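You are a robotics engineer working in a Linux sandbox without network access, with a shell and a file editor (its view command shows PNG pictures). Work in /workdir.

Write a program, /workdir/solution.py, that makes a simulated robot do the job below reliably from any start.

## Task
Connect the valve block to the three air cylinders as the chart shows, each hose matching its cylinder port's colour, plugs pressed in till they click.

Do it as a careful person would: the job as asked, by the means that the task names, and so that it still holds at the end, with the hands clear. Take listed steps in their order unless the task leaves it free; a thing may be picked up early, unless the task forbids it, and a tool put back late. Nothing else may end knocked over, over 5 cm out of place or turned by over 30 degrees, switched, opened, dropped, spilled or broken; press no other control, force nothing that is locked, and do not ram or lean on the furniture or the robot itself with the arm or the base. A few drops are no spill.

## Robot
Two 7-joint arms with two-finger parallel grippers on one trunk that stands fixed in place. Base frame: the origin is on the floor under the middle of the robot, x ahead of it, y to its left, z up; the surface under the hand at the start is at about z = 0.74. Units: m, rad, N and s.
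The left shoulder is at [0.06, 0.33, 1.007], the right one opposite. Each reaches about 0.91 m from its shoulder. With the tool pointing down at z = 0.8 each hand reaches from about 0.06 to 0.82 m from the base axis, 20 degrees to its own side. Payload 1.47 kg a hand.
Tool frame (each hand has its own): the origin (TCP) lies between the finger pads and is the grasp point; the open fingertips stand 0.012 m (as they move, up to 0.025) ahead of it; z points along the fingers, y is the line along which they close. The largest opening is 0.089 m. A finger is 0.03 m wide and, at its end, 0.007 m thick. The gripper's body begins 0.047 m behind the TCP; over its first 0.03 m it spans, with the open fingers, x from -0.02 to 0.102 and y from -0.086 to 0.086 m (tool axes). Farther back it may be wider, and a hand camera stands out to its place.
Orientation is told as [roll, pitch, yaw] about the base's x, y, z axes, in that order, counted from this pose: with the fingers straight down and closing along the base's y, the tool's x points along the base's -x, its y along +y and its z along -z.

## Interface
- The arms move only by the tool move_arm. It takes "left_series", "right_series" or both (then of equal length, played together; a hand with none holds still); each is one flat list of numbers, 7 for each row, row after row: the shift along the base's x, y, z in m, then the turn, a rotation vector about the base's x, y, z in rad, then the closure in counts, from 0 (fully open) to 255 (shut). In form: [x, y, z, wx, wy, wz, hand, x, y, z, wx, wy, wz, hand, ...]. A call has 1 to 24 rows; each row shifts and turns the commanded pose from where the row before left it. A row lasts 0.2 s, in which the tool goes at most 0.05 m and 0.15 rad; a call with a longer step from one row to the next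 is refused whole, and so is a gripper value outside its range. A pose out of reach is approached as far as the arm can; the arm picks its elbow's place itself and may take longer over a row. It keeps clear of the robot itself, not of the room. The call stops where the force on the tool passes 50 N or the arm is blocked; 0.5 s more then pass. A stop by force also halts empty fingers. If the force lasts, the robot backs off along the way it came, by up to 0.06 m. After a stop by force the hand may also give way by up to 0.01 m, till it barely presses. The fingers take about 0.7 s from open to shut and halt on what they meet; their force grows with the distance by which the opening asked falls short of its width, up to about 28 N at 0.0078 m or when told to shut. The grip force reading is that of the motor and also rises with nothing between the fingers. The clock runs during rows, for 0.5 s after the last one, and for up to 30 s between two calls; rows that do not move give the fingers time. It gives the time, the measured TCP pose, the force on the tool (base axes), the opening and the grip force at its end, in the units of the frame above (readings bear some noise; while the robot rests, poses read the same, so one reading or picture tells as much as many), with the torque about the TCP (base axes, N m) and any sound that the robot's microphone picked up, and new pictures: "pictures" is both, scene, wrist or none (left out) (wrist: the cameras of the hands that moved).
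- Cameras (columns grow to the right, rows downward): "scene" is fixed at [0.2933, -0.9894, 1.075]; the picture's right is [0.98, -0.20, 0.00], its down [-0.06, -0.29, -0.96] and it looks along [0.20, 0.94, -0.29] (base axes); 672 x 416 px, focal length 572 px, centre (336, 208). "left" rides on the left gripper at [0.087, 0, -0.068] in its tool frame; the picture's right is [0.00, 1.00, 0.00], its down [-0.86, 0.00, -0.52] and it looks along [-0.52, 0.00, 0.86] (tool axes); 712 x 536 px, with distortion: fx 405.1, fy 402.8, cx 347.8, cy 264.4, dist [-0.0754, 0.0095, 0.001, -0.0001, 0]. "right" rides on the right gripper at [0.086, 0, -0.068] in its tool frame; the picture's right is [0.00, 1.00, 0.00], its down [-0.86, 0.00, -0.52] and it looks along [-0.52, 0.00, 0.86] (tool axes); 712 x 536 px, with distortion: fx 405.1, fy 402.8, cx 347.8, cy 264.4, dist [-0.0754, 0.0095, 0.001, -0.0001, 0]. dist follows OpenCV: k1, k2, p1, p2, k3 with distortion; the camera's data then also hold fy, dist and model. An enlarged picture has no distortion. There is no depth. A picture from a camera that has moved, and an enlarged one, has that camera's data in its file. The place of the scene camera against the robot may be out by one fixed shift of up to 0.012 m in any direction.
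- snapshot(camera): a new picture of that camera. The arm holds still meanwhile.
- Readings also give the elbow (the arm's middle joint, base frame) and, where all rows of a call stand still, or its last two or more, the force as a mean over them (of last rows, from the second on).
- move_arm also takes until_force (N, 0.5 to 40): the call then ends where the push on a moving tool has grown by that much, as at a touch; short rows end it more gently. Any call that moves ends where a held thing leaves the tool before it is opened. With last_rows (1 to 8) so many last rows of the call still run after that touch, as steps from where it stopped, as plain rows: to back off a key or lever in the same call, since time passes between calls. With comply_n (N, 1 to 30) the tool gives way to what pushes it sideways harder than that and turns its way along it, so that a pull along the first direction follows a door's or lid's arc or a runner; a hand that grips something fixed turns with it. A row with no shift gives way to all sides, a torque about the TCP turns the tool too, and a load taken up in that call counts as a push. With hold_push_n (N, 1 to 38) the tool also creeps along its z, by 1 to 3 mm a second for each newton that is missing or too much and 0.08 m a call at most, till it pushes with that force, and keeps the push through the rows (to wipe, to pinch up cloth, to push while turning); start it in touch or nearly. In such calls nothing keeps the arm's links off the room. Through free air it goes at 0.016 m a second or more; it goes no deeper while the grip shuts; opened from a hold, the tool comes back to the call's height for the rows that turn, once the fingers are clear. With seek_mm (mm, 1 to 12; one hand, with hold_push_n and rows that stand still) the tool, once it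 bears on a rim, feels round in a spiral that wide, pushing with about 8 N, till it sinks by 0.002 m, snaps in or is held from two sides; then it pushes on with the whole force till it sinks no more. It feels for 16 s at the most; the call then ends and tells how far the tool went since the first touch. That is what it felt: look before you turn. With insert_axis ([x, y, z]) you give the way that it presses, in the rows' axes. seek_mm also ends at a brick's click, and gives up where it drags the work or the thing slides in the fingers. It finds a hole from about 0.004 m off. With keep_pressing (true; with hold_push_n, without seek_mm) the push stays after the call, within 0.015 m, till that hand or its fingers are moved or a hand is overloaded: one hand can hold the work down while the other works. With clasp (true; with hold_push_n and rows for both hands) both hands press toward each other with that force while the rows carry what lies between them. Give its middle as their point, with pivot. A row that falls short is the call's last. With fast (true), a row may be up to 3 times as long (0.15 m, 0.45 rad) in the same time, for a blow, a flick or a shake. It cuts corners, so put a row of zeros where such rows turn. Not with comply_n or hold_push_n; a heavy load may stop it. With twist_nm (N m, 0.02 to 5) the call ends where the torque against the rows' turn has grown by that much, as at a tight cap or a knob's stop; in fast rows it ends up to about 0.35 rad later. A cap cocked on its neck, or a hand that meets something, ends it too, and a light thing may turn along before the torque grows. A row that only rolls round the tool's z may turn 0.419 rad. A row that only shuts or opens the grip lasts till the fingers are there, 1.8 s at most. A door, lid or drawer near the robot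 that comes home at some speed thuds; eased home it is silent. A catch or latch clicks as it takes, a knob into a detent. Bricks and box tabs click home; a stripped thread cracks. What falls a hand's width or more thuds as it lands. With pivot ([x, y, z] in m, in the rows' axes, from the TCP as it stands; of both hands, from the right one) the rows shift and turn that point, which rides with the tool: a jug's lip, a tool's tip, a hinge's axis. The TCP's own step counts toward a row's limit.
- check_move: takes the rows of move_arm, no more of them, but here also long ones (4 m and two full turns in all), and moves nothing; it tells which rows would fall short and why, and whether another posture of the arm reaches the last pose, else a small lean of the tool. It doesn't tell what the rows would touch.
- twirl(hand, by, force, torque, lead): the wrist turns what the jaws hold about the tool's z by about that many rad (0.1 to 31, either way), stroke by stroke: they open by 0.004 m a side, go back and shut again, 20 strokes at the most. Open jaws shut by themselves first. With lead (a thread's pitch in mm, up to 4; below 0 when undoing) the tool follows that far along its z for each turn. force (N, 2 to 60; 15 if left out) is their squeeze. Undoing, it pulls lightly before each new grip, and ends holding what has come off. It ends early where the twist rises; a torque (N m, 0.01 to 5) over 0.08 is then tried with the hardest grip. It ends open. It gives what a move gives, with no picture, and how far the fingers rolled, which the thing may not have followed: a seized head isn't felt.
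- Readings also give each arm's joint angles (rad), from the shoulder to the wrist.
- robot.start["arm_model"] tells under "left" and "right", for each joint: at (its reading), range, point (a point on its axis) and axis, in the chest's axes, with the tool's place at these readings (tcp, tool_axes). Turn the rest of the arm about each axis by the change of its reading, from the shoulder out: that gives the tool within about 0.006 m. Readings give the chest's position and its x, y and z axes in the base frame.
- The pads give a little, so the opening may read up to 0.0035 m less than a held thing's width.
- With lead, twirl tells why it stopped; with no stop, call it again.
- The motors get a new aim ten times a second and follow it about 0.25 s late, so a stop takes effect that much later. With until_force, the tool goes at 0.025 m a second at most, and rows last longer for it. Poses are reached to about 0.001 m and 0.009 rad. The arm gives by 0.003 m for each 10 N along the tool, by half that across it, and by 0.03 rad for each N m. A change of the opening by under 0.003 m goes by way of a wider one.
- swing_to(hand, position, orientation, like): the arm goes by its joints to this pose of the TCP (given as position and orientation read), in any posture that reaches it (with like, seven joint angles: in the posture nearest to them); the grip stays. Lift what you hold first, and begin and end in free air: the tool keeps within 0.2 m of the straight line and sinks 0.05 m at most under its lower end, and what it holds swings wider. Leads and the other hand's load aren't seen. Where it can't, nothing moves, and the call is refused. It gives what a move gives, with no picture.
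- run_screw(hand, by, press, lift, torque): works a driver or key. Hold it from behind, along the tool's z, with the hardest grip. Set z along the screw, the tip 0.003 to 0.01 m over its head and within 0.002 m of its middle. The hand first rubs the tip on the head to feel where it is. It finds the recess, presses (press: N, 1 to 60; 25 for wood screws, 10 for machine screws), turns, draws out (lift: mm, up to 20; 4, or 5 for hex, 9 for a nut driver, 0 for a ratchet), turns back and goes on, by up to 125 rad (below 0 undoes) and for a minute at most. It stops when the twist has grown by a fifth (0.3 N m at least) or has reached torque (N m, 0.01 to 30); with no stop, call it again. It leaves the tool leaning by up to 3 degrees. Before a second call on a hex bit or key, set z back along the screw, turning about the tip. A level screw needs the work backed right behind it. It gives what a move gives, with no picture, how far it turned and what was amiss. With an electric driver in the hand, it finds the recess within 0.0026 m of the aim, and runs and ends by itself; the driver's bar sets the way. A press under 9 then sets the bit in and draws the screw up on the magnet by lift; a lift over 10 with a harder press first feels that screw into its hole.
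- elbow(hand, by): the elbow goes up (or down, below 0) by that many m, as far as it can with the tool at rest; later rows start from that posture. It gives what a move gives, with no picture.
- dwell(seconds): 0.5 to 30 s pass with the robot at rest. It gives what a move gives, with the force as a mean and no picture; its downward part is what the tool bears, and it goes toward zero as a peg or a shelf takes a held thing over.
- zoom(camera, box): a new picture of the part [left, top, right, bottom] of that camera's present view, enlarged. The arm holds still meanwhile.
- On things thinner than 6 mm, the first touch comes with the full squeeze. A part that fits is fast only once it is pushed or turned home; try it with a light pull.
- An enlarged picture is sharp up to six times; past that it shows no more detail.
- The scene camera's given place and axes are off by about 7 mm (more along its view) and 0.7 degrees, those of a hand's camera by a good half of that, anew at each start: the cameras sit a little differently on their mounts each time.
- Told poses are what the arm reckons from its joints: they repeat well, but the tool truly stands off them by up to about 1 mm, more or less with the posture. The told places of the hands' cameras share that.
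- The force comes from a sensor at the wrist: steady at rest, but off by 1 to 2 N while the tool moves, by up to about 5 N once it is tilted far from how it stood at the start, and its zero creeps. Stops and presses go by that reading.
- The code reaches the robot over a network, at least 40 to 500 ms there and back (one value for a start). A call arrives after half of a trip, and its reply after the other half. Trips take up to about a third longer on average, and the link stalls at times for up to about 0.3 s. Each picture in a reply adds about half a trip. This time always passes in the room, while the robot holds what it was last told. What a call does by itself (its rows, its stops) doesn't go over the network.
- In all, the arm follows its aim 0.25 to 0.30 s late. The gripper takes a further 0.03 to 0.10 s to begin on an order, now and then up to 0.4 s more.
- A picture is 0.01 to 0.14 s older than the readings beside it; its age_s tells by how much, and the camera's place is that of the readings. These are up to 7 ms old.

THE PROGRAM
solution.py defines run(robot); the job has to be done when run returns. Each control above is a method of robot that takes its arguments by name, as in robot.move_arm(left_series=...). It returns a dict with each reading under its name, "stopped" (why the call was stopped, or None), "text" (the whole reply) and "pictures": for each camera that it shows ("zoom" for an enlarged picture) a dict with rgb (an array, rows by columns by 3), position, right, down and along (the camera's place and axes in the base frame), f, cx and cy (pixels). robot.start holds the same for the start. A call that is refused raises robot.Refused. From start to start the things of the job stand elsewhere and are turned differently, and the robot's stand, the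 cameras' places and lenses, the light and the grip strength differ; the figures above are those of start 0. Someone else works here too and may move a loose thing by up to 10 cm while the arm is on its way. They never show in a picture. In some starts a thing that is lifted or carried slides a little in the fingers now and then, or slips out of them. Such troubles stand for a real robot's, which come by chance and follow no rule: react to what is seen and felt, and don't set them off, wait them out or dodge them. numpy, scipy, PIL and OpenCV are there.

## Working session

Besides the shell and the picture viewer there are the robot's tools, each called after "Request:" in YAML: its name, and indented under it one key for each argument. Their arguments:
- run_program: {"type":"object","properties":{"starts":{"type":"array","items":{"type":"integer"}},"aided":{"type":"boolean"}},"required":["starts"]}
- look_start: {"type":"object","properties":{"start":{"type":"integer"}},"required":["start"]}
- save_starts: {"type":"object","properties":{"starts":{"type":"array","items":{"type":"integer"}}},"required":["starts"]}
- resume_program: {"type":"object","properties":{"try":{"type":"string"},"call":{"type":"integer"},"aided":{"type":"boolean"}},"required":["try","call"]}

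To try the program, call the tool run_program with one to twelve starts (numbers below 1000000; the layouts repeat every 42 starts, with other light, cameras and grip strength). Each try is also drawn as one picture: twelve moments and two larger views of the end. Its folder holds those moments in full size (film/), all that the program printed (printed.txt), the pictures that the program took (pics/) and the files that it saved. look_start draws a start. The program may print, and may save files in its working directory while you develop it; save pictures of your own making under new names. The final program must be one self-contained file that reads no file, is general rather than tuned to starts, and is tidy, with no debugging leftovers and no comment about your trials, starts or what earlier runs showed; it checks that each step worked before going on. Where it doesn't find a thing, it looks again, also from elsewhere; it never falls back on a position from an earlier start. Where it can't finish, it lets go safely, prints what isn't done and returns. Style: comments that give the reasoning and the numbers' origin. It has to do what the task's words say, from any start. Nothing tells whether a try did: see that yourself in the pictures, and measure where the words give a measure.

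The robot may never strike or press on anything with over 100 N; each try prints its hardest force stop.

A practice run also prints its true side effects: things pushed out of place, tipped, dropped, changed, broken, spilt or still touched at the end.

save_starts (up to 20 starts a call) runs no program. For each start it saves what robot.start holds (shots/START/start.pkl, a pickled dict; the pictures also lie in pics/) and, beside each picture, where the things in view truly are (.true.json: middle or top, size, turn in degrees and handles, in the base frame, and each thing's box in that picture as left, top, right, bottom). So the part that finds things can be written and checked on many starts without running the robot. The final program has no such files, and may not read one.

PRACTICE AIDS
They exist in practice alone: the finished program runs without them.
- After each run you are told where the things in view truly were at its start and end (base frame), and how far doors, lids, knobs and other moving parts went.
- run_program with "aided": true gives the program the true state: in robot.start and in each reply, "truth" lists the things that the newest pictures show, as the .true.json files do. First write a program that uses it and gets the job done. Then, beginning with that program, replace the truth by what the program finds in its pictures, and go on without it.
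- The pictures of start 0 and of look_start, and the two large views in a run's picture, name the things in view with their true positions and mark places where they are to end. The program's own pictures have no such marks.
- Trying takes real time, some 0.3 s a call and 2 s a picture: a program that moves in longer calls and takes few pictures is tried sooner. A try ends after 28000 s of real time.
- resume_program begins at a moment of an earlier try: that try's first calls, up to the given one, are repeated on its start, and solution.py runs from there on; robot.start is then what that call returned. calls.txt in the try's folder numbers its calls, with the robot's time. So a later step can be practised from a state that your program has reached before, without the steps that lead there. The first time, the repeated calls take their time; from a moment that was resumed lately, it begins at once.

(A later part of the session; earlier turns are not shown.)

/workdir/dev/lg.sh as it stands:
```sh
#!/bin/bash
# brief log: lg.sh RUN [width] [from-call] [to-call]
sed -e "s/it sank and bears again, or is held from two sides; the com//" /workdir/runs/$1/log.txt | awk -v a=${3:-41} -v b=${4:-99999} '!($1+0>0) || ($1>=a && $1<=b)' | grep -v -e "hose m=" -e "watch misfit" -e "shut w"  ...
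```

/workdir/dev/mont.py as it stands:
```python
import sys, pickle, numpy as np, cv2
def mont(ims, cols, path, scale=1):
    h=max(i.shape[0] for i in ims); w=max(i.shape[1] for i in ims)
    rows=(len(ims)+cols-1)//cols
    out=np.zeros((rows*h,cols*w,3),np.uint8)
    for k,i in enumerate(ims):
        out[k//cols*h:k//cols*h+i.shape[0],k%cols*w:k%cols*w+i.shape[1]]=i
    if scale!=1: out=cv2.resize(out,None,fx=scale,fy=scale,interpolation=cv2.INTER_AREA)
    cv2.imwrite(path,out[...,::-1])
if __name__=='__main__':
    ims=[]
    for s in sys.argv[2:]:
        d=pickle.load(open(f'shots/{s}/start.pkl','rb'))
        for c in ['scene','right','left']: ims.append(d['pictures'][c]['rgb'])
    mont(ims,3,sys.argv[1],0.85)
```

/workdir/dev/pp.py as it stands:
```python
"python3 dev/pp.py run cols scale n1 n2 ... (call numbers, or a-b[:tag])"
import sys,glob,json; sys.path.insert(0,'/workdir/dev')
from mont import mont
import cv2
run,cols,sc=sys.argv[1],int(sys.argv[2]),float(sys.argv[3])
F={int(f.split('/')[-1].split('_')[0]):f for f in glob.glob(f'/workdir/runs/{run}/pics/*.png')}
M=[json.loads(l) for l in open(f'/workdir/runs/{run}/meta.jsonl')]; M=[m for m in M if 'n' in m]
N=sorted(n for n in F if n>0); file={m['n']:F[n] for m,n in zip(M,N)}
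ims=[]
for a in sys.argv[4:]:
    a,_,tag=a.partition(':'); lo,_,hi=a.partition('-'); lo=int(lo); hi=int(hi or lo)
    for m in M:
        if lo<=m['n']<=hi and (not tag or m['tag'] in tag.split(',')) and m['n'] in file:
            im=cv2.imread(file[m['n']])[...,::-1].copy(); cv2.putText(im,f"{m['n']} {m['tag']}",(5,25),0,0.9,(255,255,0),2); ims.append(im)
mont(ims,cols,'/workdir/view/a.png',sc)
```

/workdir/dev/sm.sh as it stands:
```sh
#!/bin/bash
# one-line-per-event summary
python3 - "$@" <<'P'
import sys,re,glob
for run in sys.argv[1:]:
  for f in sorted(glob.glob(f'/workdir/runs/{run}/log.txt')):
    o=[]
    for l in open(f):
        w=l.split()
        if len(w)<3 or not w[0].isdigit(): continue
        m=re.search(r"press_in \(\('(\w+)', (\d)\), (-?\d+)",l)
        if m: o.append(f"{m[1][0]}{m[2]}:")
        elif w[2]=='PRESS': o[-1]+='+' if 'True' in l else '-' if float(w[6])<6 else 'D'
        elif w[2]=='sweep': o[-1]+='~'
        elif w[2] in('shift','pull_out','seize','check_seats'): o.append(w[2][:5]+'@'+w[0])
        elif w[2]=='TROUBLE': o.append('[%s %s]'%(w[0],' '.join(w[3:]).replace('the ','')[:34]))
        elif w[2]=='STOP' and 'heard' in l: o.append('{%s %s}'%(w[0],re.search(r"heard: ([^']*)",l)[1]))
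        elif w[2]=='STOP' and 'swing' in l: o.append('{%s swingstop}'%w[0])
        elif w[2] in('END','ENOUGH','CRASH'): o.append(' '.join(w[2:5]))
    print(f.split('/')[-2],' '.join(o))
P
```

Request:
run_program:
  starts: [43,44,46,66,54,56,58,59,60,61]

```text
start 43: the program ran to its end; ended at 2538 s after 1126 calls; force stops 0; side effects: none; picture: runs/034_start43/film.png
truly, at the start (base frame, m): blue air hose middle [0.768, 0.353, 0.743]; blue hose plug middle [0.645, 0.318, 0.747], turned -63.0 degrees; blue hose plug middle [0.666, 0.276, 0.747], turned -63.0 degrees; red air hose middle [0.724, -0.061, 0.743]; red hose plug middle [0.612, -0.125, 0.747], turned -50.0 degrees; red hose plug middle [0.643, -0.161, 0.747], turned -50.0 degrees; blue air hose middle [0.611, 0.32, 0.743]; blue hose plug middle [0.483, 0.331, 0.747], turned -84.0 degrees; blue hose plug middle [0.487, 0.284, 0.747], turned -84.0 degrees; blue air hose middle [0.653, 0.548, 0.743]; blue hose plug middle [0.528, 0.518, 0.747], turned -66.0 degrees; blue hose plug middle [0.547, 0.475, 0.747], turned -66.0 degrees; red air hose middle [0.59, -0.164, 0.743]; red hose plug middle [0.478, -0.121, 0.747], turned -58.0 degrees; red hose plug middle [0.502, -0.161, 0.747], turned -58.0 degrees; red air hose middle [0.615, -0.406, 0.743]
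truly, at the end (base frame, m): blue air hose middle [0.555, 0.053, 0.811]; blue hose plug middle [0.528, 0.116, 0.788], turned -80.0 degrees; blue hose plug middle [0.62, 0.0, 0.788], turned -76.0 degrees; red air hose middle [0.64, 0.218, 0.833]; red hose plug middle [0.528, 0.158, 0.787], turned -68.0 degrees; red hose plug middle [0.7, 0.19, 0.787], turned -34.0 degrees; blue air hose middle [0.625, 0.179, 0.831]; blue hose plug middle [0.62, 0.095, 0.787], turned -43.0 degrees; blue hose plug middle [0.528, 0.2, 0.787], turned -102.0 degrees; blue air hose middle [0.603, 0.11, 0.876]; blue hose plug middle [0.528, 0.074, 0.788], turned -56.0 degrees; blue hose plug middle [0.62, 0.19, 0.788], turned -142.0 degrees; red air hose middle [0.613, 0.016, 0.873]; red hose plug middle [0.528, -0.01, 0.788], turned -68.0 degrees; red hose plug middle [0.7, 0.095, 0.787], turned 162.0 degrees; red air hose middle [0.621, 0.024, 0.895]

start 44: the program ran to its end; ended at 2407 s after 921 calls; force stops 0; side effects: none; picture: runs/034_start44/film.png
truly, at the start (base frame, m): blue air hose middle [0.807, 0.124, 0.743]; blue hose plug middle [0.687, 0.168, 0.747], turned -99.0 degrees; blue hose plug middle [0.679, 0.122, 0.747], turned -99.0 degrees; red air hose middle [0.765, -0.308, 0.743]; red hose plug middle [0.661, -0.243, 0.747], turned -121.0 degrees; red hose plug middle [0.636, -0.283, 0.747], turned -121.0 degrees; blue air hose middle [0.612, 0.249, 0.744]; blue hose plug middle [0.484, 0.254, 0.747], turned -83.0 degrees; blue hose plug middle [0.49, 0.207, 0.747], turned -83.0 degrees; blue air hose middle [0.684, 0.281, 0.743]; blue hose plug middle [0.558, 0.304, 0.747], turned -89.0 degrees; blue hose plug middle [0.558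, 0.257, 0.747], turned -89.0 degrees; red air hose middle [0.837, -0.362, 0.744]; red hose plug middle [0.707, -0.346, 0.747], turned -67.0 degrees; red hose plug middle [0.726, -0.389, 0.747], turned -67.0 degrees; red air hose middle [0.619, -0.495, 0.743]
truly, at the end (base frame, m): blue air hose middle [0.662, -0.006, 0.887]; blue hose plug middle [0.67, 0.04, 0.787], turned -145.0 degrees; blue hose plug middle [0.578, -0.076, 0.788], turned 71.0 degrees; red air hose middle [0.661, -0.188, 0.863]; red hose plug middle [0.578, -0.118, 0.787], turned -17.0 degrees; red hose plug middle [0.75, -0.15, 0.788], turned -28.0 degrees; blue air hose middle [0.664, -0.081, 0.803]; blue hose plug middle [0.67, -0.15, 0.787], turned 112.0 degrees; blue hose plug middle [0.578, -0.034, 0.787], turned -85.0 degrees; blue air hose middle [0.66, 0.026, 0.872]; blue hose plug middle [0.67, -0.055, 0.788], turned -132.0 degrees; blue hose plug middle [0.578, 0.05, 0.787], turned -101.0 degrees; red air hose middle [0.679, -0.102, 0.819]; red hose plug middle [0.75, -0.055, 0.787], turned 158.0 degrees; red hose plug middle [0.578, -0.16, 0.787], turned -74.0 degrees; red air hose middle [0.675, 0.032, 0.894]

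start 46: the program ran to its end; ended at 2856 s after 1209 calls; force stops 0; side effects: none; picture: runs/034_start46/film.png
truly, at the start (base frame, m): blue air hose middle [0.627, 0.366, 0.749]; blue hose plug middle [0.505, 0.334, 0.747], turned -66.0 degrees; blue hose plug middle [0.524, 0.291, 0.747], turned -66.0 degrees; red air hose middle [0.663, -0.065, 0.743]; red hose plug middle [0.533, -0.082, 0.747], turned -60.0 degrees; red hose plug middle [0.556, -0.122, 0.747], turned -60.0 degrees; blue air hose middle [0.72, 0.35, 0.743]; blue hose plug middle [0.613, 0.42, 0.747], turned -112.0 degrees; blue hose plug middle [0.595, 0.376, 0.747], turned -112.0 degrees; blue air hose middle [0.703, 0.591, 0.743]; blue hose plug middle [0.588, 0.533, 0.747], turned -53.0 degrees; blue hose plug middle [0.616, 0.496, 0.747], turned -53.0 degrees; red air hose middle [0.564, -0.216, 0.748]; red hose plug middle [0.452, -0.153, 0.747], turned -109.0 degrees; red hose plug middle [0.437, -0.197, 0.747], turned -107.0 degrees; red air hose middle [0.639, -0.206, 0.743]
truly, at the end (base frame, m): blue air hose middle [0.571, -0.003, 0.815]; blue hose plug middle [0.62, 0.0, 0.787], turned -166.0 degrees; blue hose plug middle [0.528, 0.116, 0.787], turned -82.0 degrees; red air hose middle [0.61, 0.208, 0.82]; red hose plug middle [0.528, 0.158, 0.787], turned 27.0 degrees; red hose plug middle [0.7, 0.19, 0.787], turned 26.0 degrees; blue air hose middle [0.596, 0.171, 0.813]; blue hose plug middle [0.62, 0.095, 0.787], turned 28.0 degrees; blue hose plug middle [0.528, 0.2, 0.787], turned -95.0 degrees; blue air hose middle [0.618, 0.09, 0.843]; blue hose plug middle [0.528, 0.074, 0.788], turned -166.0 degrees; blue hose plug middle [0.62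, 0.19, 0.787], turned -160.0 degrees; red air hose middle [0.648, 0.046, 0.817]; red hose plug middle [0.7, 0.095, 0.787], turned 143.0 degrees; red hose plug middle [0.528, -0.01, 0.787], turned -50.0 degrees; red air hose middle [0.619, -0.025, 0.881]

start 66: the program ran to its end; ended at 3479 s after 1388 calls; force stops 0; side effects: none; picture: runs/034_start66/film.png
truly, at the start (base frame, m): blue air hose middle [0.407, 0.027, 0.77]; blue hose plug middle [0.343, 0.094, 0.747], turned -95.0 degrees; blue hose plug middle [0.27, 0.021, 0.729], turned -42.0 degrees; red air hose middle [0.494, -0.344, 0.745]; red hose plug middle [0.366, -0.291, 0.747], turned -105.0 degrees; red hose plug middle [0.375, -0.349, 0.747], turned -106.0 degrees; blue air hose middle [0.496, 0.199, 0.743]; blue hose plug middle [0.37, 0.225, 0.747], turned -91.0 degrees; blue hose plug middle [0.369, 0.178, 0.747], turned -91.0 degrees; blue air hose middle [0.544, 0.312, 0.743]; blue hose plug middle [0.416, 0.299, 0.747], turned -73.0 degrees; blue hose plug middle [0.43, 0.254, 0.747], turned -73.0 degrees; red air hose middle [0.573, -0.42, 0.743]; red hose plug middle [0.464, -0.354, 0.747], turned -106.0 degrees; red hose plug middle [0.446, -0.399, 0.747], turned -110.0 degrees; red air hose middle [0.564, -0.54, 0.743]
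truly, at the end (base frame, m): blue air hose middle [0.505, -0.035, 0.881]; blue hose plug middle [0.428, 0.05, 0.787], turned -64.0 degrees; blue hose plug middle [0.52, -0.055, 0.788], turned 27.0 degrees; red air hose middle [0.516, 0.084, 0.804]; red hose plug middle [0.428, 0.008, 0.787], turned -86.0 degrees; red hose plug middle [0.6, 0.04, 0.787], turned -17.0 degrees; blue air hose middle [0.453, -0.098, 0.808]; blue hose plug middle [0.52, -0.15, 0.787], turned 55.0 degrees; blue hose plug middle [0.428, -0.034, 0.788], turned -80.0 degrees; blue air hose middle [0.48, 0.101, 0.77]; blue hose plug middle [0.513, 0.215, 0.747], turned -128.0 degrees; blue hose plug middle [0.52, 0.04, 0.787], turned 82.0 degrees; red air hose middle [0.494, -0.047, 0.84]; red hose plug middle [0.428, -0.16, 0.788], turned -89.0 degrees; red hose plug middle [0.6, -0.055, 0.787], turned 63.0 degrees; red air hose middle [0.521, -0.11, 0.889]

start 54: the program ran to its end; ended at 2089 s after 947 calls; force stops 0; side effects: none; picture: runs/034_start54/film.png
truly, at the start (base frame, m): blue air hose middle [0.721, 0.064, 0.744]; blue hose plug middle [0.609, 0.124, 0.747], turned -109.0 degrees; blue hose plug middle [0.594, 0.079, 0.747], turned -109.0 degrees; red air hose middle [0.634, -0.289, 0.743]; red hose plug middle [0.51, -0.256, 0.747], turned -94.0 degrees; red hose plug middle [0.506, -0.303, 0.747], turned -94.0 degrees; blue air hose middle [0.67, 0.136, 0.745]; blue hose plug middle [0.548, 0.173, 0.747], turned -89.0 degrees; blue hose plug middle [0.548, 0.126, 0.747], turned -89.0 degrees; blue air hose middle [0.696, 0.184, 0.743]; blue hose plug middle [0.589, 0.255, 0.747], turned -113.0 degrees; blue hose plug middle [0.571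, 0.212, 0.747], turned -113.0 degrees; red air hose middle [0.631, -0.51, 0.744]; red hose plug middle [0.525, -0.439, 0.747], turned -112.0 degrees; red hose plug middle [0.504, -0.482, 0.747], turned -115.0 degrees; red air hose middle [0.701, -0.493, 0.743]
truly, at the end (base frame, m): blue air hose middle [0.603, -0.061, 0.823]; blue hose plug middle [0.67, -0.105, 0.788], turned 47.0 degrees; blue hose plug middle [0.578, 0.0, 0.788], turned -101.0 degrees; red air hose middle [0.676, -0.086, 0.813]; red hose plug middle [0.75, -0.01, 0.787], turned 139.0 degrees; red hose plug middle [0.578, -0.042, 0.787], turned -79.0 degrees; blue air hose middle [0.674, -0.169, 0.817]; blue hose plug middle [0.67, -0.2, 0.787], turned 168.0 degrees; blue hose plug middle [0.578, -0.084, 0.787], turned -79.0 degrees; blue air hose middle [0.666, -0.099, 0.867]; blue hose plug middle [0.67, -0.01, 0.787], turned -169.0 degrees; blue hose plug middle [0.578, -0.126, 0.787], turned 27.0 degrees; red air hose middle [0.678, -0.183, 0.887]; red hose plug middle [0.75, -0.2, 0.787], turned -26.0 degrees; red hose plug middle [0.578, -0.168, 0.787], turned -98.0 degrees; red air hose middle [0.707, -0.186, 0.824]

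start 56: the program ran to its end; ended at 2123 s after 1009 calls; force stops 0; side effects: none; picture: runs/034_start56/film.png
truly, at the start (base frame, m): blue air hose middle [0.551, 0.166, 0.743]; blue hose plug middle [0.44, 0.212, 0.747], turned -115.0 degrees; blue hose plug middle [0.42, 0.169, 0.747], turned -115.0 degrees; red air hose middle [0.655, -0.18, 0.744]; red hose plug middle [0.533, -0.211, 0.747], turned -61.0 degrees; red hose plug middle [0.556, -0.252, 0.747], turned -61.0 degrees; blue air hose middle [0.692, 0.289, 0.743]; blue hose plug middle [0.598, 0.328, 0.747], turned -110.0 degrees; blue hose plug middle [0.581, 0.284, 0.747], turned -110.0 degrees; blue air hose middle [0.561, 0.361, 0.743]; blue hose plug middle [0.445, 0.307, 0.747], turned -55.0 degrees; blue hose plug middle [0.472, 0.269, 0.747], turned -55.0 degrees; red air hose middle [0.612, -0.235, 0.743]; red hose plug middle [0.49, -0.276, 0.747], turned -61.0 degrees; red hose plug middle [0.513, -0.317, 0.747], turned -61.0 degrees; red air hose middle [0.656, -0.465, 0.743]
truly, at the end (base frame, m): blue air hose middle [0.497, -0.018, 0.847]; blue hose plug middle [0.478, 0.016, 0.788], turned -78.0 degrees; blue hose plug middle [0.57, -0.1, 0.788], turned 92.0 degrees; red air hose middle [0.541, 0.025, 0.849]; red hose plug middle [0.478, 0.058, 0.788], turned -78.0 degrees; red hose plug middle [0.65, 0.09, 0.788], turned -12.0 degrees; blue air hose middle [0.566, 0.013, 0.841]; blue hose plug middle [0.57, -0.005, 0.787], turned 155.0 degrees; blue hose plug middle [0.478, 0.1, 0.787], turned -104.0 degrees; blue air hose middle [0.565, -0.005, 0.862]; blue hose plug middle [0.478, -0.026, 0.787], turned -172.0 degrees; blue hose plug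 middle [0.57, 0.09, 0.787], turned -150.0 degrees; red air hose middle [0.543, -0.014, 0.814]; red hose plug middle [0.478, -0.11, 0.788], turned -77.0 degrees; red hose plug middle [0.65, -0.005, 0.787], turned 100.0 degrees; red air hose middle [0.571, -0.058, 0.885]

start 58: the program ran to its end; ended at 2066 s after 931 calls; force stops 0; side effects: none; picture: runs/034_start58/film.png
truly, at the start (base frame, m): blue air hose middle [0.546, 0.248, 0.743]; blue hose plug middle [0.418, 0.247, 0.747], turned -79.0 degrees; blue hose plug middle [0.427, 0.201, 0.747], turned -79.0 degrees; red air hose middle [0.682, -0.245, 0.744]; red hose plug middle [0.58, -0.167, 0.747], turned -117.0 degrees; red hose plug middle [0.557, -0.211, 0.747], turned -113.0 degrees; blue air hose middle [0.608, 0.317, 0.743]; blue hose plug middle [0.481, 0.317, 0.747], turned -85.0 degrees; blue hose plug middle [0.488, 0.272, 0.747], turned -74.0 degrees; blue air hose middle [0.707, 0.358, 0.744]; blue hose plug middle [0.598, 0.434, 0.747], turned -118.0 degrees; blue hose plug middle [0.592, 0.394, 0.747], turned -120.0 degrees; red air hose middle [0.568, -0.228, 0.743]; red hose plug middle [0.444, -0.188, 0.747], turned -97.0 degrees; red hose plug middle [0.442, -0.236, 0.747], turned -99.0 degrees; red air hose middle [0.582, -0.362, 0.743]
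truly, at the end (base frame, m): blue air hose middle [0.521, -0.073, 0.8]; blue hose plug middle [0.57, -0.1, 0.788], turned -139.0 degrees; blue hose plug middle [0.478, 0.016, 0.788], turned 3.0 degrees; red air hose middle [0.569, 0.067, 0.898]; red hose plug middle [0.478, 0.058, 0.787], turned -79.0 degrees; red hose plug middle [0.65, 0.09, 0.787], turned -7.0 degrees; blue air hose middle [0.562, 0.022, 0.894]; blue hose plug middle [0.57, 0.09, 0.788], turned -162.0 degrees; blue hose plug middle [0.478, -0.026, 0.787], turned 79.0 degrees; blue air hose middle [0.543, 0.061, 0.889]; blue hose plug middle [0.57, -0.005, 0.787], turned -131.0 degrees; blue hose plug middle [0.478, 0.1, 0.787], turned -104.0 degrees; red air hose middle [0.541, 0.0, 0.824]; red hose plug middle [0.478, -0.11, 0.787], turned -81.0 degrees; red hose plug middle [0.65, -0.005, 0.788], turned -5.0 degrees; red air hose middle [0.573, -0.037, 0.865]

start 59: the program ran to its end; ended at 2161 s after 1088 calls; force stops 0; side effects: none; picture: runs/034_start59/film.png
truly, at the start (base frame, m): blue air hose middle [0.636, 0.197, 0.743]; blue hose plug middle [0.511, 0.228, 0.747], turned -93.0 degrees; blue hose plug middle [0.508, 0.181, 0.747], turned -93.0 degrees; red air hose middle [0.602, -0.162, 0.743]; red hose plug middle [0.473, -0.177, 0.747], turned -70.0 degrees; red hose plug middle [0.49, -0.22, 0.748], turned -69.0 degrees; blue air hose middle [0.449, 0.214, 0.743]; blue hose plug middle [0.366, 0.215, 0.747], turned -126.0 degrees; blue hose plug middle [0.339, 0.178, 0.747], turned -126.0 degrees; blue air hose middle [0.51, 0.301, 0.743]; blue hose plug middle [0.396, 0.307, 0.747], turned -103.0 degrees; blue hose plug middle [0.385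, 0.261, 0.747], turned -103.0 degrees; red air hose middle [0.483, -0.258, 0.743]; red hose plug middle [0.382, -0.179, 0.747], turned -118.0 degrees; red hose plug middle [0.36, -0.22, 0.747], turned -118.0 degrees; red air hose middle [0.667, -0.419, 0.743]
truly, at the end (base frame, m): blue air hose middle [0.515, -0.006, 0.811]; blue hose plug middle [0.52, -0.1, 0.787], turned -95.0 degrees; blue hose plug middle [0.427, 0.016, 0.788], turned -83.0 degrees; red air hose middle [0.539, 0.029, 0.848]; red hose plug middle [0.6, 0.09, 0.787], turned 180.0 degrees; red hose plug middle [0.428, 0.058, 0.788], turned -81.0 degrees; blue air hose middle [0.519, 0.086, 0.82]; blue hose plug middle [0.428, 0.1, 0.787], turned -100.0 degrees; blue hose plug middle [0.52, -0.005, 0.787], turned 160.0 degrees; blue air hose middle [0.527, -0.011, 0.835]; blue hose plug middle [0.428, -0.026, 0.788], turned -149.0 degrees; blue hose plug middle [0.52, 0.09, 0.787], turned -150.0 degrees; red air hose middle [0.51, 0.001, 0.817]; red hose plug middle [0.428, -0.109, 0.788], turned -73.0 degrees; red hose plug middle [0.6, -0.005, 0.787], turned 61.0 degrees; red air hose middle [0.526, -0.029, 0.858]

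start 60: the program ran to its end; ended at 420 s after 193 calls; force stops 0; side effects: none; picture: runs/034_start60/film.png
truly, at the start (base frame, m): blue air hose middle [0.69, 0.159, 0.743]; blue hose plug middle [0.582, 0.226, 0.747], turned -113.0 degrees; blue hose plug middle [0.564, 0.183, 0.747], turned -113.0 degrees; red air hose middle [0.736, -0.171, 0.743]; red hose plug middle [0.607, -0.177, 0.747], turned -77.0 degrees; red hose plug middle [0.618, -0.223, 0.747], turned -77.0 degrees; blue air hose middle [0.589, 0.259, 0.743]; blue hose plug middle [0.478, 0.319, 0.747], turned -111.0 degrees; blue hose plug middle [0.461, 0.276, 0.747], turned -111.0 degrees; blue air hose middle [0.602, 0.435, 0.743]; blue hose plug middle [0.474, 0.426, 0.747], turned -75.0 degrees; blue hose plug middle [0.486, 0.38, 0.747], turned -75.0 degrees; red air hose middle [0.614, -0.321, 0.743]; red hose plug middle [0.497, -0.269, 0.747], turned -104.0 degrees; red hose plug middle [0.486, -0.315, 0.747], turned -104.0 degrees; red air hose middle [0.788, -0.383, 0.743]
truly, at the end (base frame, m): blue air hose middle [0.687, 0.161, 0.743]; blue hose plug middle [0.582, 0.226, 0.747], turned -113.0 degrees; blue hose plug middle [0.56, 0.193, 0.747], turned -113.0 degrees; red air hose middle [0.617, 0.036, 0.828]; red hose plug middle [0.528, 0.058, 0.79], turned -77.0 degrees; red hose plug middle [0.606, 0.151, 0.755], turned -127.0 degrees; blue air hose middle [0.589, 0.259, 0.743]; blue hose plug middle [0.478, 0.319, 0.747], turned -111.0 degrees; blue hose plug middle [0.461, 0.276, 0.747], turned -111.0 degrees; blue air hose middle [0.602, 0.435, 0.743]; blue hose plug middle [0.474, 0.426, 0.747], turned -75.0 degrees; blue hose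 plug middle [0.486, 0.38, 0.747], turned -75.0 degrees; red air hose middle [0.614, -0.321, 0.743]; red hose plug middle [0.497, -0.269, 0.747], turned -104.0 degrees; red hose plug middle [0.486, -0.315, 0.747], turned -104.0 degrees; red air hose middle [0.788, -0.383, 0.743]

start 61: the program ran to its end; ended at 1895 s after 831 calls; force stops 0; side effects: none; picture: runs/034_start61/film.png
truly, at the start (base frame, m): blue air hose middle [0.513, 0.227, 0.743]; blue hose plug middle [0.404, 0.288, 0.747], turned -114.0 degrees; blue hose plug middle [0.385, 0.245, 0.747], turned -114.0 degrees; red air hose middle [0.51, -0.229, 0.745]; red hose plug middle [0.409, -0.154, 0.747], turned -116.0 degrees; red hose plug middle [0.384, -0.192, 0.747], turned -115.0 degrees; blue air hose middle [0.647, 0.362, 0.743]; blue hose plug middle [0.524, 0.389, 0.747], turned -98.0 degrees; blue hose plug middle [0.518, 0.343, 0.747], turned -98.0 degrees; blue air hose middle [0.618, 0.484, 0.743]; blue hose plug middle [0.49, 0.476, 0.747], turned -75.0 degrees; blue hose plug middle [0.502, 0.43, 0.747], turned -75.0 degrees; red air hose middle [0.545, -0.27, 0.743]; red hose plug middle [0.423, -0.228, 0.747], turned -97.0 degrees; red hose plug middle [0.416, -0.279, 0.747], turned -96.0 degrees; red air hose middle [0.468, -0.296, 0.744]
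truly, at the end (base frame, m): blue air hose middle [0.517, 0.0, 0.8]; blue hose plug middle [0.52, -0.05, 0.788], turned -139.0 degrees; blue hose plug middle [0.428, 0.066, 0.787], turned -81.0 degrees; red air hose middle [0.546, 0.114, 0.813]; red hose plug middle [0.428, 0.108, 0.787], turned -87.0 degrees; red hose plug middle [0.6, 0.14, 0.787], turned -39.0 degrees; blue air hose middle [0.466, 0.037, 0.846]; blue hose plug middle [0.52, 0.045, 0.787], turned -173.0 degrees; blue hose plug middle [0.428, 0.15, 0.787], turned -94.0 degrees; blue air hose middle [0.518, 0.098, 0.836]; blue hose plug middle [0.428, 0.024, 0.787], turned 145.0 degrees; blue hose plug middle [0.52, 0.14, 0.788], turned -149.0 degrees; red air hose middle [0.52, -0.009, 0.887]; red hose plug middle [0.6, -0.05, 0.788], turned -20.0 degrees; red hose plug middle [0.428, -0.018, 0.787], turned -25.0 degrees; red air hose middle [0.494, 0.05, 0.83]
```

```bash
cd /workdir/dev; ./sm.sh '034_*' | cut -c1-1800
```

```text
034_start43 v1:+ r0:+ v2:+ b2:+ v5:+ r1: [347 plug has slid too far in fingers] [364 plug is no longer where it was] [390 fingers did not close on barrel] shift@408 [411 hose is no longer where it was] [433 plug is no longer where it was] pull_@453 seize@453 {460 pop} v5:+ r1:+ v0:+ b1:+ r2:+ shift@725 v4:+ b0:+ v3:--DD~---~- [984 plug did not click in] v3:-~---+ check@1101 END real 3669
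034_start44 v1:+ r0:+ v2:+ b2:+ shift@267 v5:+ r1:+ v0:+ b1: [484 plug has slid too far in fingers] b1:+ shift@549 r2:+ shift@631 shift@657 v4:+ shift@735 b0:+ v3:-+ check@894 END real 3301
034_start46 v1:+ shift@121 r0:DD [203 plug did not get over its port] pull_@236 seize@236 {243 pop} [260 right hand is held back by a hose] v1:+ r0:+ v2:+ b2:D+ shift@488 v5:+ shift@590 r1:+ v0:+ [743 fingers met something on their way] [766 fingers met something on their way] shift@782 b1:+ shift@855 r2:+ shift@941 shift@969 v4:+ b0:--+ v3:+ check@1182 END real 4019
034_start54 shift@81 [85 hose is no longer where it was] v1:+ r0:+ v2:+ b2:+ v5:+ r1: [390 plug has slid too far in fingers] shift@403 r1:+ {479 thud} v0:+ b1:+ r2:+ v4:+ [721 left arm has no free way there] [765 left hand is held back by a hose] b0:+ v3:+ check@914 END real 3230
034_start56 v1:+ r0:+ v2:+ [220 left hand is held back by a hose] [254 left hand is held back by a hose] b2:-+ [321 left arm was stopped on its way] v5:+ r1:+ v0:+ b1:DD~-- [635 plug did not get over its port] b1:+ r2:+ v4:--+ b0:+ v3:----+ check@976 END real 3353
034_start58 v1:+ r0:+ v2:DD~----D~- [285 plug did not click in] v2:+ b2:----+ v5:+ r1:+ v0:+ b1:+ r2:+ v4:+ shift@749 b0:+ v3:-+ check@903 END real 3125
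034_start59 v1:+ r0:----+ v2:+ {261 thud} [262 left hand is held back by a hose] b2:----+ v5:+ r1:+ v0:+ b1:----DD~-- [640 plug did not click in] b1:+ r2:+ v4:+ b0:+ v3:+ check@917 seize@940 [947 fingers did not get round plug] check@961 seize@986D check@1020 seize@1044 [1051 fingers did not get round plug] check@1064 END real 3313
034_start60 v1:+ r0:+ [176 left arm has no free way there] {191 pop} CRASH Traceback (most
034_start61 v1:+ shift@131 r0:+ v2:+ b2:+ v5:+ r1:-+ v0:+ b1:+ r2:+ v4:+ b0:--+ v3:+ pull_@762 seize@762 [769 fingers did not get round plug] pull_@784 seize@784 [790 fingers did not get round plug] check@805 END real 2668
034_start66 v1:+ r0:--+ [171 plug is no longer where it was] shift@193 v2:+ [291 fingers met something on their way] [321 fingers met something on their way] shift@337 [343 fingers met something on their way] [376 fingers met something on their way] [406 fingers met something on their way] pull_@421 seize@421 {426 pop} v2:+ shift@477 b2:+ v5:+ r1:+ v0:+ b1:+ r2:+ v4:+ {889 thud} [890 left hand is held back by a hose] b0:+ [975 left hand is held back by a hose] [1003 left hand is held back by a hose] [1035 left hand is held back by a hose] [1064 left hand is held back by a hose] [1096 left hand is held back by a hose] pull_@1114 seize@1114 {1125 pop} {1131 thud} [1132 left hand is held back by a hose] shift@1145 [1156 hose is caught somewhere] shift@1182 [1192 hose is caught somewhere] shift@1219 [1227 hose slipped out of fingers] shift@1253 [1262 hose slipped out of fingers] shift@1287 [1297 left hand is held back by a hose] [1322 fingers met something on their way] b0:+ ENOUGH real 4620
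```

```bash
cd /workdir/dev; awk '!($1+0>0) || $1>=150' ../runs/034_start60/log.txt | cut -c1-230 | tail -50
```

```text
 178  382.2   STOP move_arm stopped in row 4 (left hand): the force on the tool changed by as much as was asked; the commanded pose now lies on the row's line, as far along as the tool got [] [-0.3, 1.0, 0.5]
 180  385.9    look blue
 181  390.1     STOP move_arm stopped in row 3 (left hand): the force on the tool changed by as much as was asked; the commanded pose now lies on the row's line, as far along as the tool got [] [-0.4, -1.0, -2.5]
 182  392.2       travel: the left hand is held back by a hose [0.05 0.19 0.81] to [-0.01  0.08  1.04]
 182  392.2       felt left 6s 0.20/98/4
 183  395.1     STOP move_arm stopped in row 3 (left hand): the force on the tool changed by as much as was asked; the commanded pose now lies on the row's line, as far along as the tool got [] [-0.6, -0.7, -4.0]
 184  396.6       travel: the left hand is held back by a hose [0.05 0.19 0.81] to [0.14 0.29 1.07]
 184  396.6       felt left 4s 0.20/128/5
 185  400.0     STOP move_arm stopped in row 4 (left hand): the force on the tool changed by as much as was asked; the commanded pose now lies on the row's line, as far along as the tool got [] [-0.3, -0.7, -3.4]
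 186  401.8       travel: the left hand is held back by a hose [0.05 0.19 0.82] to [0.18 0.31 1.09]
 186  401.8       felt left 5s 0.11/81/4
 187  405.5     STOP move_arm stopped in row 3 (left hand): the force on the tool changed by as much as was asked; the commanded pose now lies on the row's line, as far along as the tool got [] [0.0, 0.0, -3.8]
 188  407.7       travel: the left hand is held back by a hose [0.05 0.19 0.82] to [-0.13  0.07  1.08]
 188  407.7       felt left 6s 0.18/55/4
 189  411.7     STOP move_arm stopped in row 4 (left hand): the force on the tool changed by as much as was asked; the commanded pose now lies on the row's line, as far along as the tool got [] [0.0, -2.6, -4.0]
 190  414.0       travel: the left hand is held back by a hose [0.05 0.19 0.82] to [-0.04  0.31  1.11]
 190  414.0       felt left 6s 0.20/78/2
 191  417.7     STOP move_arm stopped in row 4 (left hand): the force on the tool changed by as much as was asked; the commanded pose now lies on the row's line, as far along as the tool got ['heard: pop'] [-0.7, 0.2, 0.9]
 192  420.0       travel: the left hand is held back by a hose [0.05 0.19 0.81] to [-0.11 -0.06  1.1 ]
 192  420.0       felt left 6s 0.27/104/4
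 192  420.0   CRASH Traceback (most recent call last):
  File "solution.py", line 2120, in run
    try: _run(robot); log('END real %d s'%(time.time()-t))
         ~~~~^^^^^^^
  File "solution.py", line 1979, in run
    if job.step():
       ~~~~~~~~^^
  File "solution.py", line 2114, in step
    try: return _step(s)
                ~~~~~^^^
  File "solution.py", line 2033, in g
    try: r=f(s,*a,**k)
           ~^^^^^^^^^^
  File "solution.py", line 1551, in step
    return self.look(colour)
           ~~~~~~~~~^^^^^^^^
  File "solution.py", line 2033, in g
    try: r=f(s,*a,**k)
           ~^^^^^^^^^^
  File "solution.py", line 1459, in look
    loose = find_plugs(views, self.room, colour, seated)[:7 - len(seated)]
            ~~~~~~~~~~^^^^^^^^^^^^^^^^^^^^^^^^^^^^^^^^^^
  File "solution.py", line 1030, in find_plugs
    spots = spots[room.gaps(spots) > 0.003]
                  ~~~~~~~~~^^^^^^^
  File "solution.py", line 318, in gaps
    return planes.reshape(len(planes), -1, 6).max(2).min(1)
           ~~~~~~~~~~~~~~^^^^^^^^^^^^^^^^^^^^
ValueError: cannot reshape array of size 0 into shape (0,newaxis,6)
```

```bash
cd /workdir/dev; ./lg.sh 034_start66 190 855 1140 | grep -v -e "felt" -e "look"
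```

```text
 859 2120.1 PRESS right True depth 11.8 off along -1.3 across 0.4 Fend [ 3. 2.8 -2.9] | 2/0 5/3 8/3 9/7 10/8 14/9S 14/-3
 880 2156.6 connect (2, (blue, 0))
 880 2156.6 take_plug (left, < [0.437 0.254 0.748] [-0.98 -0.17 -0.11] 0.91>, angle 56)
 905 2213.5 connect (2, (blue, 0))
 905 2213.5 take_plug (left, < [0.433 0.247 0.747] [-0.99 -0.15 -0. ] 0.85>, angle 56)
 925 2282.1 press_in ((blue, 0), -50)
 937 2302.8 PRESS left True depth 13.2 off along -0.7 across 0.1 Fend [ 2.7 -1.3 1.6] | 1/4 2/6 7/3 9/6 10/9 11/11 15/10S 15/2
 961 2352.4 free end [(blue, 0)] [([0.15, 0.28, 0.75], [-0.3, 1.0, -0.0])]
 961 2352.4 connect (1, (valve, 3))
 961 2352.4 take_plug (left, < [0.576 0.221 0.747] [-0.29 0.96 -0. ] 0.93>, angle 62)
 971 2388.8 STOP move_arm stopped in row 5 (left hand): F changed by as much as was asked [] [0.1, -6.0, -2.0]
 972 2393.5 lay_down (left)
 974 2400.6 STOP move_arm stopped in row 2 (left hand): F changed by as much as was asked [] [1.4, -10.1, -2.8]
 976 2407.2 STOP move_arm stopped in row 6 (left hand): F changed by as much as was asked [] [-1.3, -2.8, 1.6]
 990 2429.8 free end [(blue, 0)] [([0.13, 0.33, 0.75], [-0.2, 1.0, -0.0])]
 990 2429.8 connect (1, (valve, 3))
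 990 2429.8 take_plug (left, < [0.56 0.279 0.747] [-0.23 0.97 -0. ] 0.86>, angle 56)
1000 2467.4 STOP move_arm stopped in row 4 (left hand): F changed by as much as was asked [] [0.0, -6.8, -1.3]
1001 2470.4 lay_down (left)
1002 2474.3 STOP move_arm stopped in row 3 (left hand): F changed by as much as was asked [] [-0.5, -7.9, -0.9]
1004 2479.9 STOP move_arm stopped in row 4 (left hand): F changed by as much as was asked [] [-1.6, -2.9, 1.0]
1019 2505.7 free end [(blue, 0)] [([0.13, 0.34, 0.75], [-0.2, 1.0, -0.0])]
1019 2505.7 connect (1, (valve, 3))
1019 2505.7 take_plug (left, < [0.56 0.282 0.747] [-0.21 0.98 -0. ] 1.01>, angle 56)
1029 2542.5 STOP move_arm stopped in row 6 (left hand): F changed by as much as was asked [] [-0.8, -6.8, -1.5]
1030 2545.5 lay_down (left)
1032 2552.7 STOP move_arm stopped in row 4 (left hand): F changed by as much as was asked [] [-1.4, -3.3, 0.2]
1034 2555.5 laid [0.5741 0.2557 0.8219]
1050 2581.8 free end [(blue, 0)] [([0.15, 0.32, 0.75], [-0.1, 1.0, -0.0])]
1050 2581.8 connect (1, (valve, 3))
1050 2581.8 take_plug (left, < [0.579 0.27 0.747] [-0.09 1. -0. ] 1.04>, angle 62)
1061 2623.9 STOP move_arm stopped in row 3 (left hand): F changed by as much as was asked [] [-1.4, -6.7, -4.0]
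1062 2626.3 lay_down (left)
1063 2629.4 STOP move_arm stopped in row 2 (left hand): F changed by as much as was asked [] [-1.5, -7.1, -3.2]
1065 2638.4 STOP move_arm stopped in row 9 (left hand): F changed by as much as was asked [] [-2.0, -2.7, 1.5]
1082 2669.4 free end [(blue, 0)] [([0.19, 0.3, 0.75], [0.0, 1.0, -0.1])]
1082 2669.4 connect (1, (valve, 3))
1082 2669.4 take_plug (left, < [0.617 0.247 0.748] [ 0.04 0.99 -0.12] 0.96>, angle 56)
1093 2713.1 STOP move_arm stopped in row 4 (left hand): F changed by as much as was asked [] [-2.1, -5.9, -3.4]
1094 2715.8 lay_down (left)
1095 2719.4 STOP move_arm stopped in row 3 (left hand): F changed by as much as was asked [] [-2.1, -5.9, -2.5]
1097 2729.4 STOP move_arm stopped in row 10 (left hand): F changed by as much as was asked [] [-2.1, -3.2, 2.3]
1114 2759.2 free end [(blue, 0)] [([0.23, 0.28, 0.75], [0.1, 1.0, -0.0])]
1114 2759.2 pull_out (blue, 0)
1114 2759.2 seize ((blue, 0),)
1125 2804.1 STOP move_arm [heard: pop] [-1.4, -3.4, -0.1]
1126 2809.7 travel: the left arm has no free way there [0.03 0.21 0.89] to [0.03 0.21 0.89]
1126 2809.7 lay_down (left)
```

```bash
cd /workdir/dev; python3 pp.py 034_start66 3 0.72 868-880:look 946-952:look; ./lg.sh 034_start60 190 120 180
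```

```text
 122 238.5 free end [(valve, 1)] [([0.04, -0.17, 0.75], [-0.1, -1.0, -0.1])]
 122 238.5 connect (1, (red, 0))
 122 238.5 take_plug (right, < [ 0.565 -0.171 0.748] [-0.14 -0.98 -0.15] 0.57>, angle 56)
 126 261.0 felt right 22s 0.01/2/1 0.02/1/0
 138 301.6 felt right 33s 0.01/1/0 0.03/1/0 0.01/0/0 0.07/1/0 0.07/3/1 0.29/1/1
 138 301.6 press_in ((red, 0), 40)
 155 325.3 PRESS right True depth 13.7 off along 0.3 across 0.4 Fend [3.8 2.6 3.4] | 4/0 6/2 7/4 10/5 11/6 12/9 12/11 16/9S 16/3
 161 336.2 connect (6, (valve, 2))
 161 336.2 take_plug (left, < [0.571 0.18 0.747] [-0.91 0.41 -0. ] 0.69>, angle 68)
 165 347.7 felt right 12s 0.04/1/0
 169 358.8 felt left 11s 0.01/1/0 0.03/1/0
 175 370.1 STOP move_arm stopped in row 2 (left hand): F changed by as much as was asked [] [-0.7, -0.5, -2.6]
 176 371.9 felt left 6s 0.12/69/2
 176 371.9 lay_down (left)
 176 371.9 travel: the left arm has no free way there [0.05 0.18 0.82] to [0.02 0.2 0.84]
 176 371.9 travel: the left arm has no free way there [0.05 0.18 0.82] to [0.02 0.19 0.84]
 176 371.9 travel: the left arm has no free way there [0.05 0.18 0.82] to [0.03 0.19 0.84]
 176 371.9 travel: the left arm has no free way there [0.05 0.18 0.82] to [-0.01 0.2 0.84]
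 176 371.9 TROUBLE the left arm has no free way there
 177 378.8 STOP move_arm stopped in row 2 (left hand): F changed by as much as was asked [] [0.0, 0.4, -2.1]
 178 382.2 STOP move_arm stopped in row 4 (left hand): F changed by as much as was asked [] [-0.3, 1.0, 0.5]
 180 385.9 look blue
ValueError: cannot reshape of size 0 into shape (0,newaxis,6)
```

View /workdir/view/a.png

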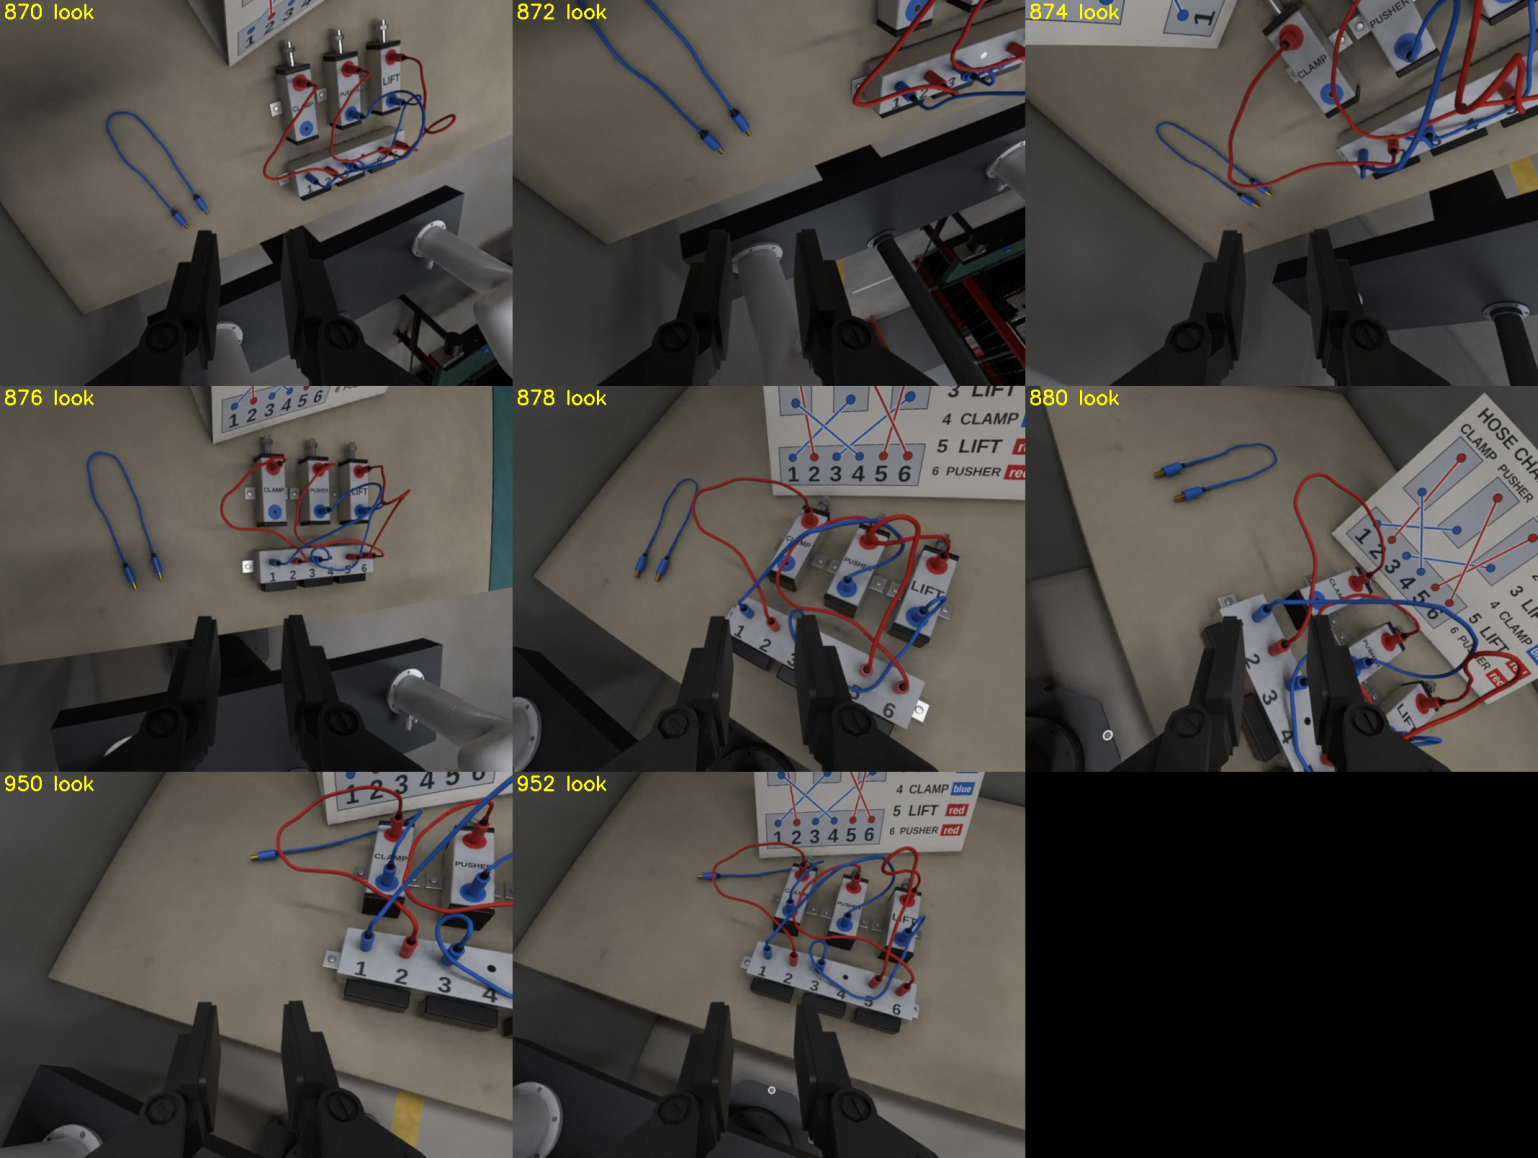

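```bash
cd /workdir/dev; python3 pp.py 034_start66 3 0.72 925-945:scene 953-961:look 962-980:take_plug,scene 1025-1036:take_plug,scene 1095-1114:scene; cp /workdir/view/a.png /workdir/view/b.png; python3 pp.py 034_start60 3 0.72 155-192; ls ../runs/034_start60/film
```

```text
00_0s.png
01_20s.png
02_47s.png
03_66s.png
04_83s.png
05_124s.png
06_151s.png
07_199s.png
08_237s.png
09_284s.png
10_357s.png
11_420s.png
```

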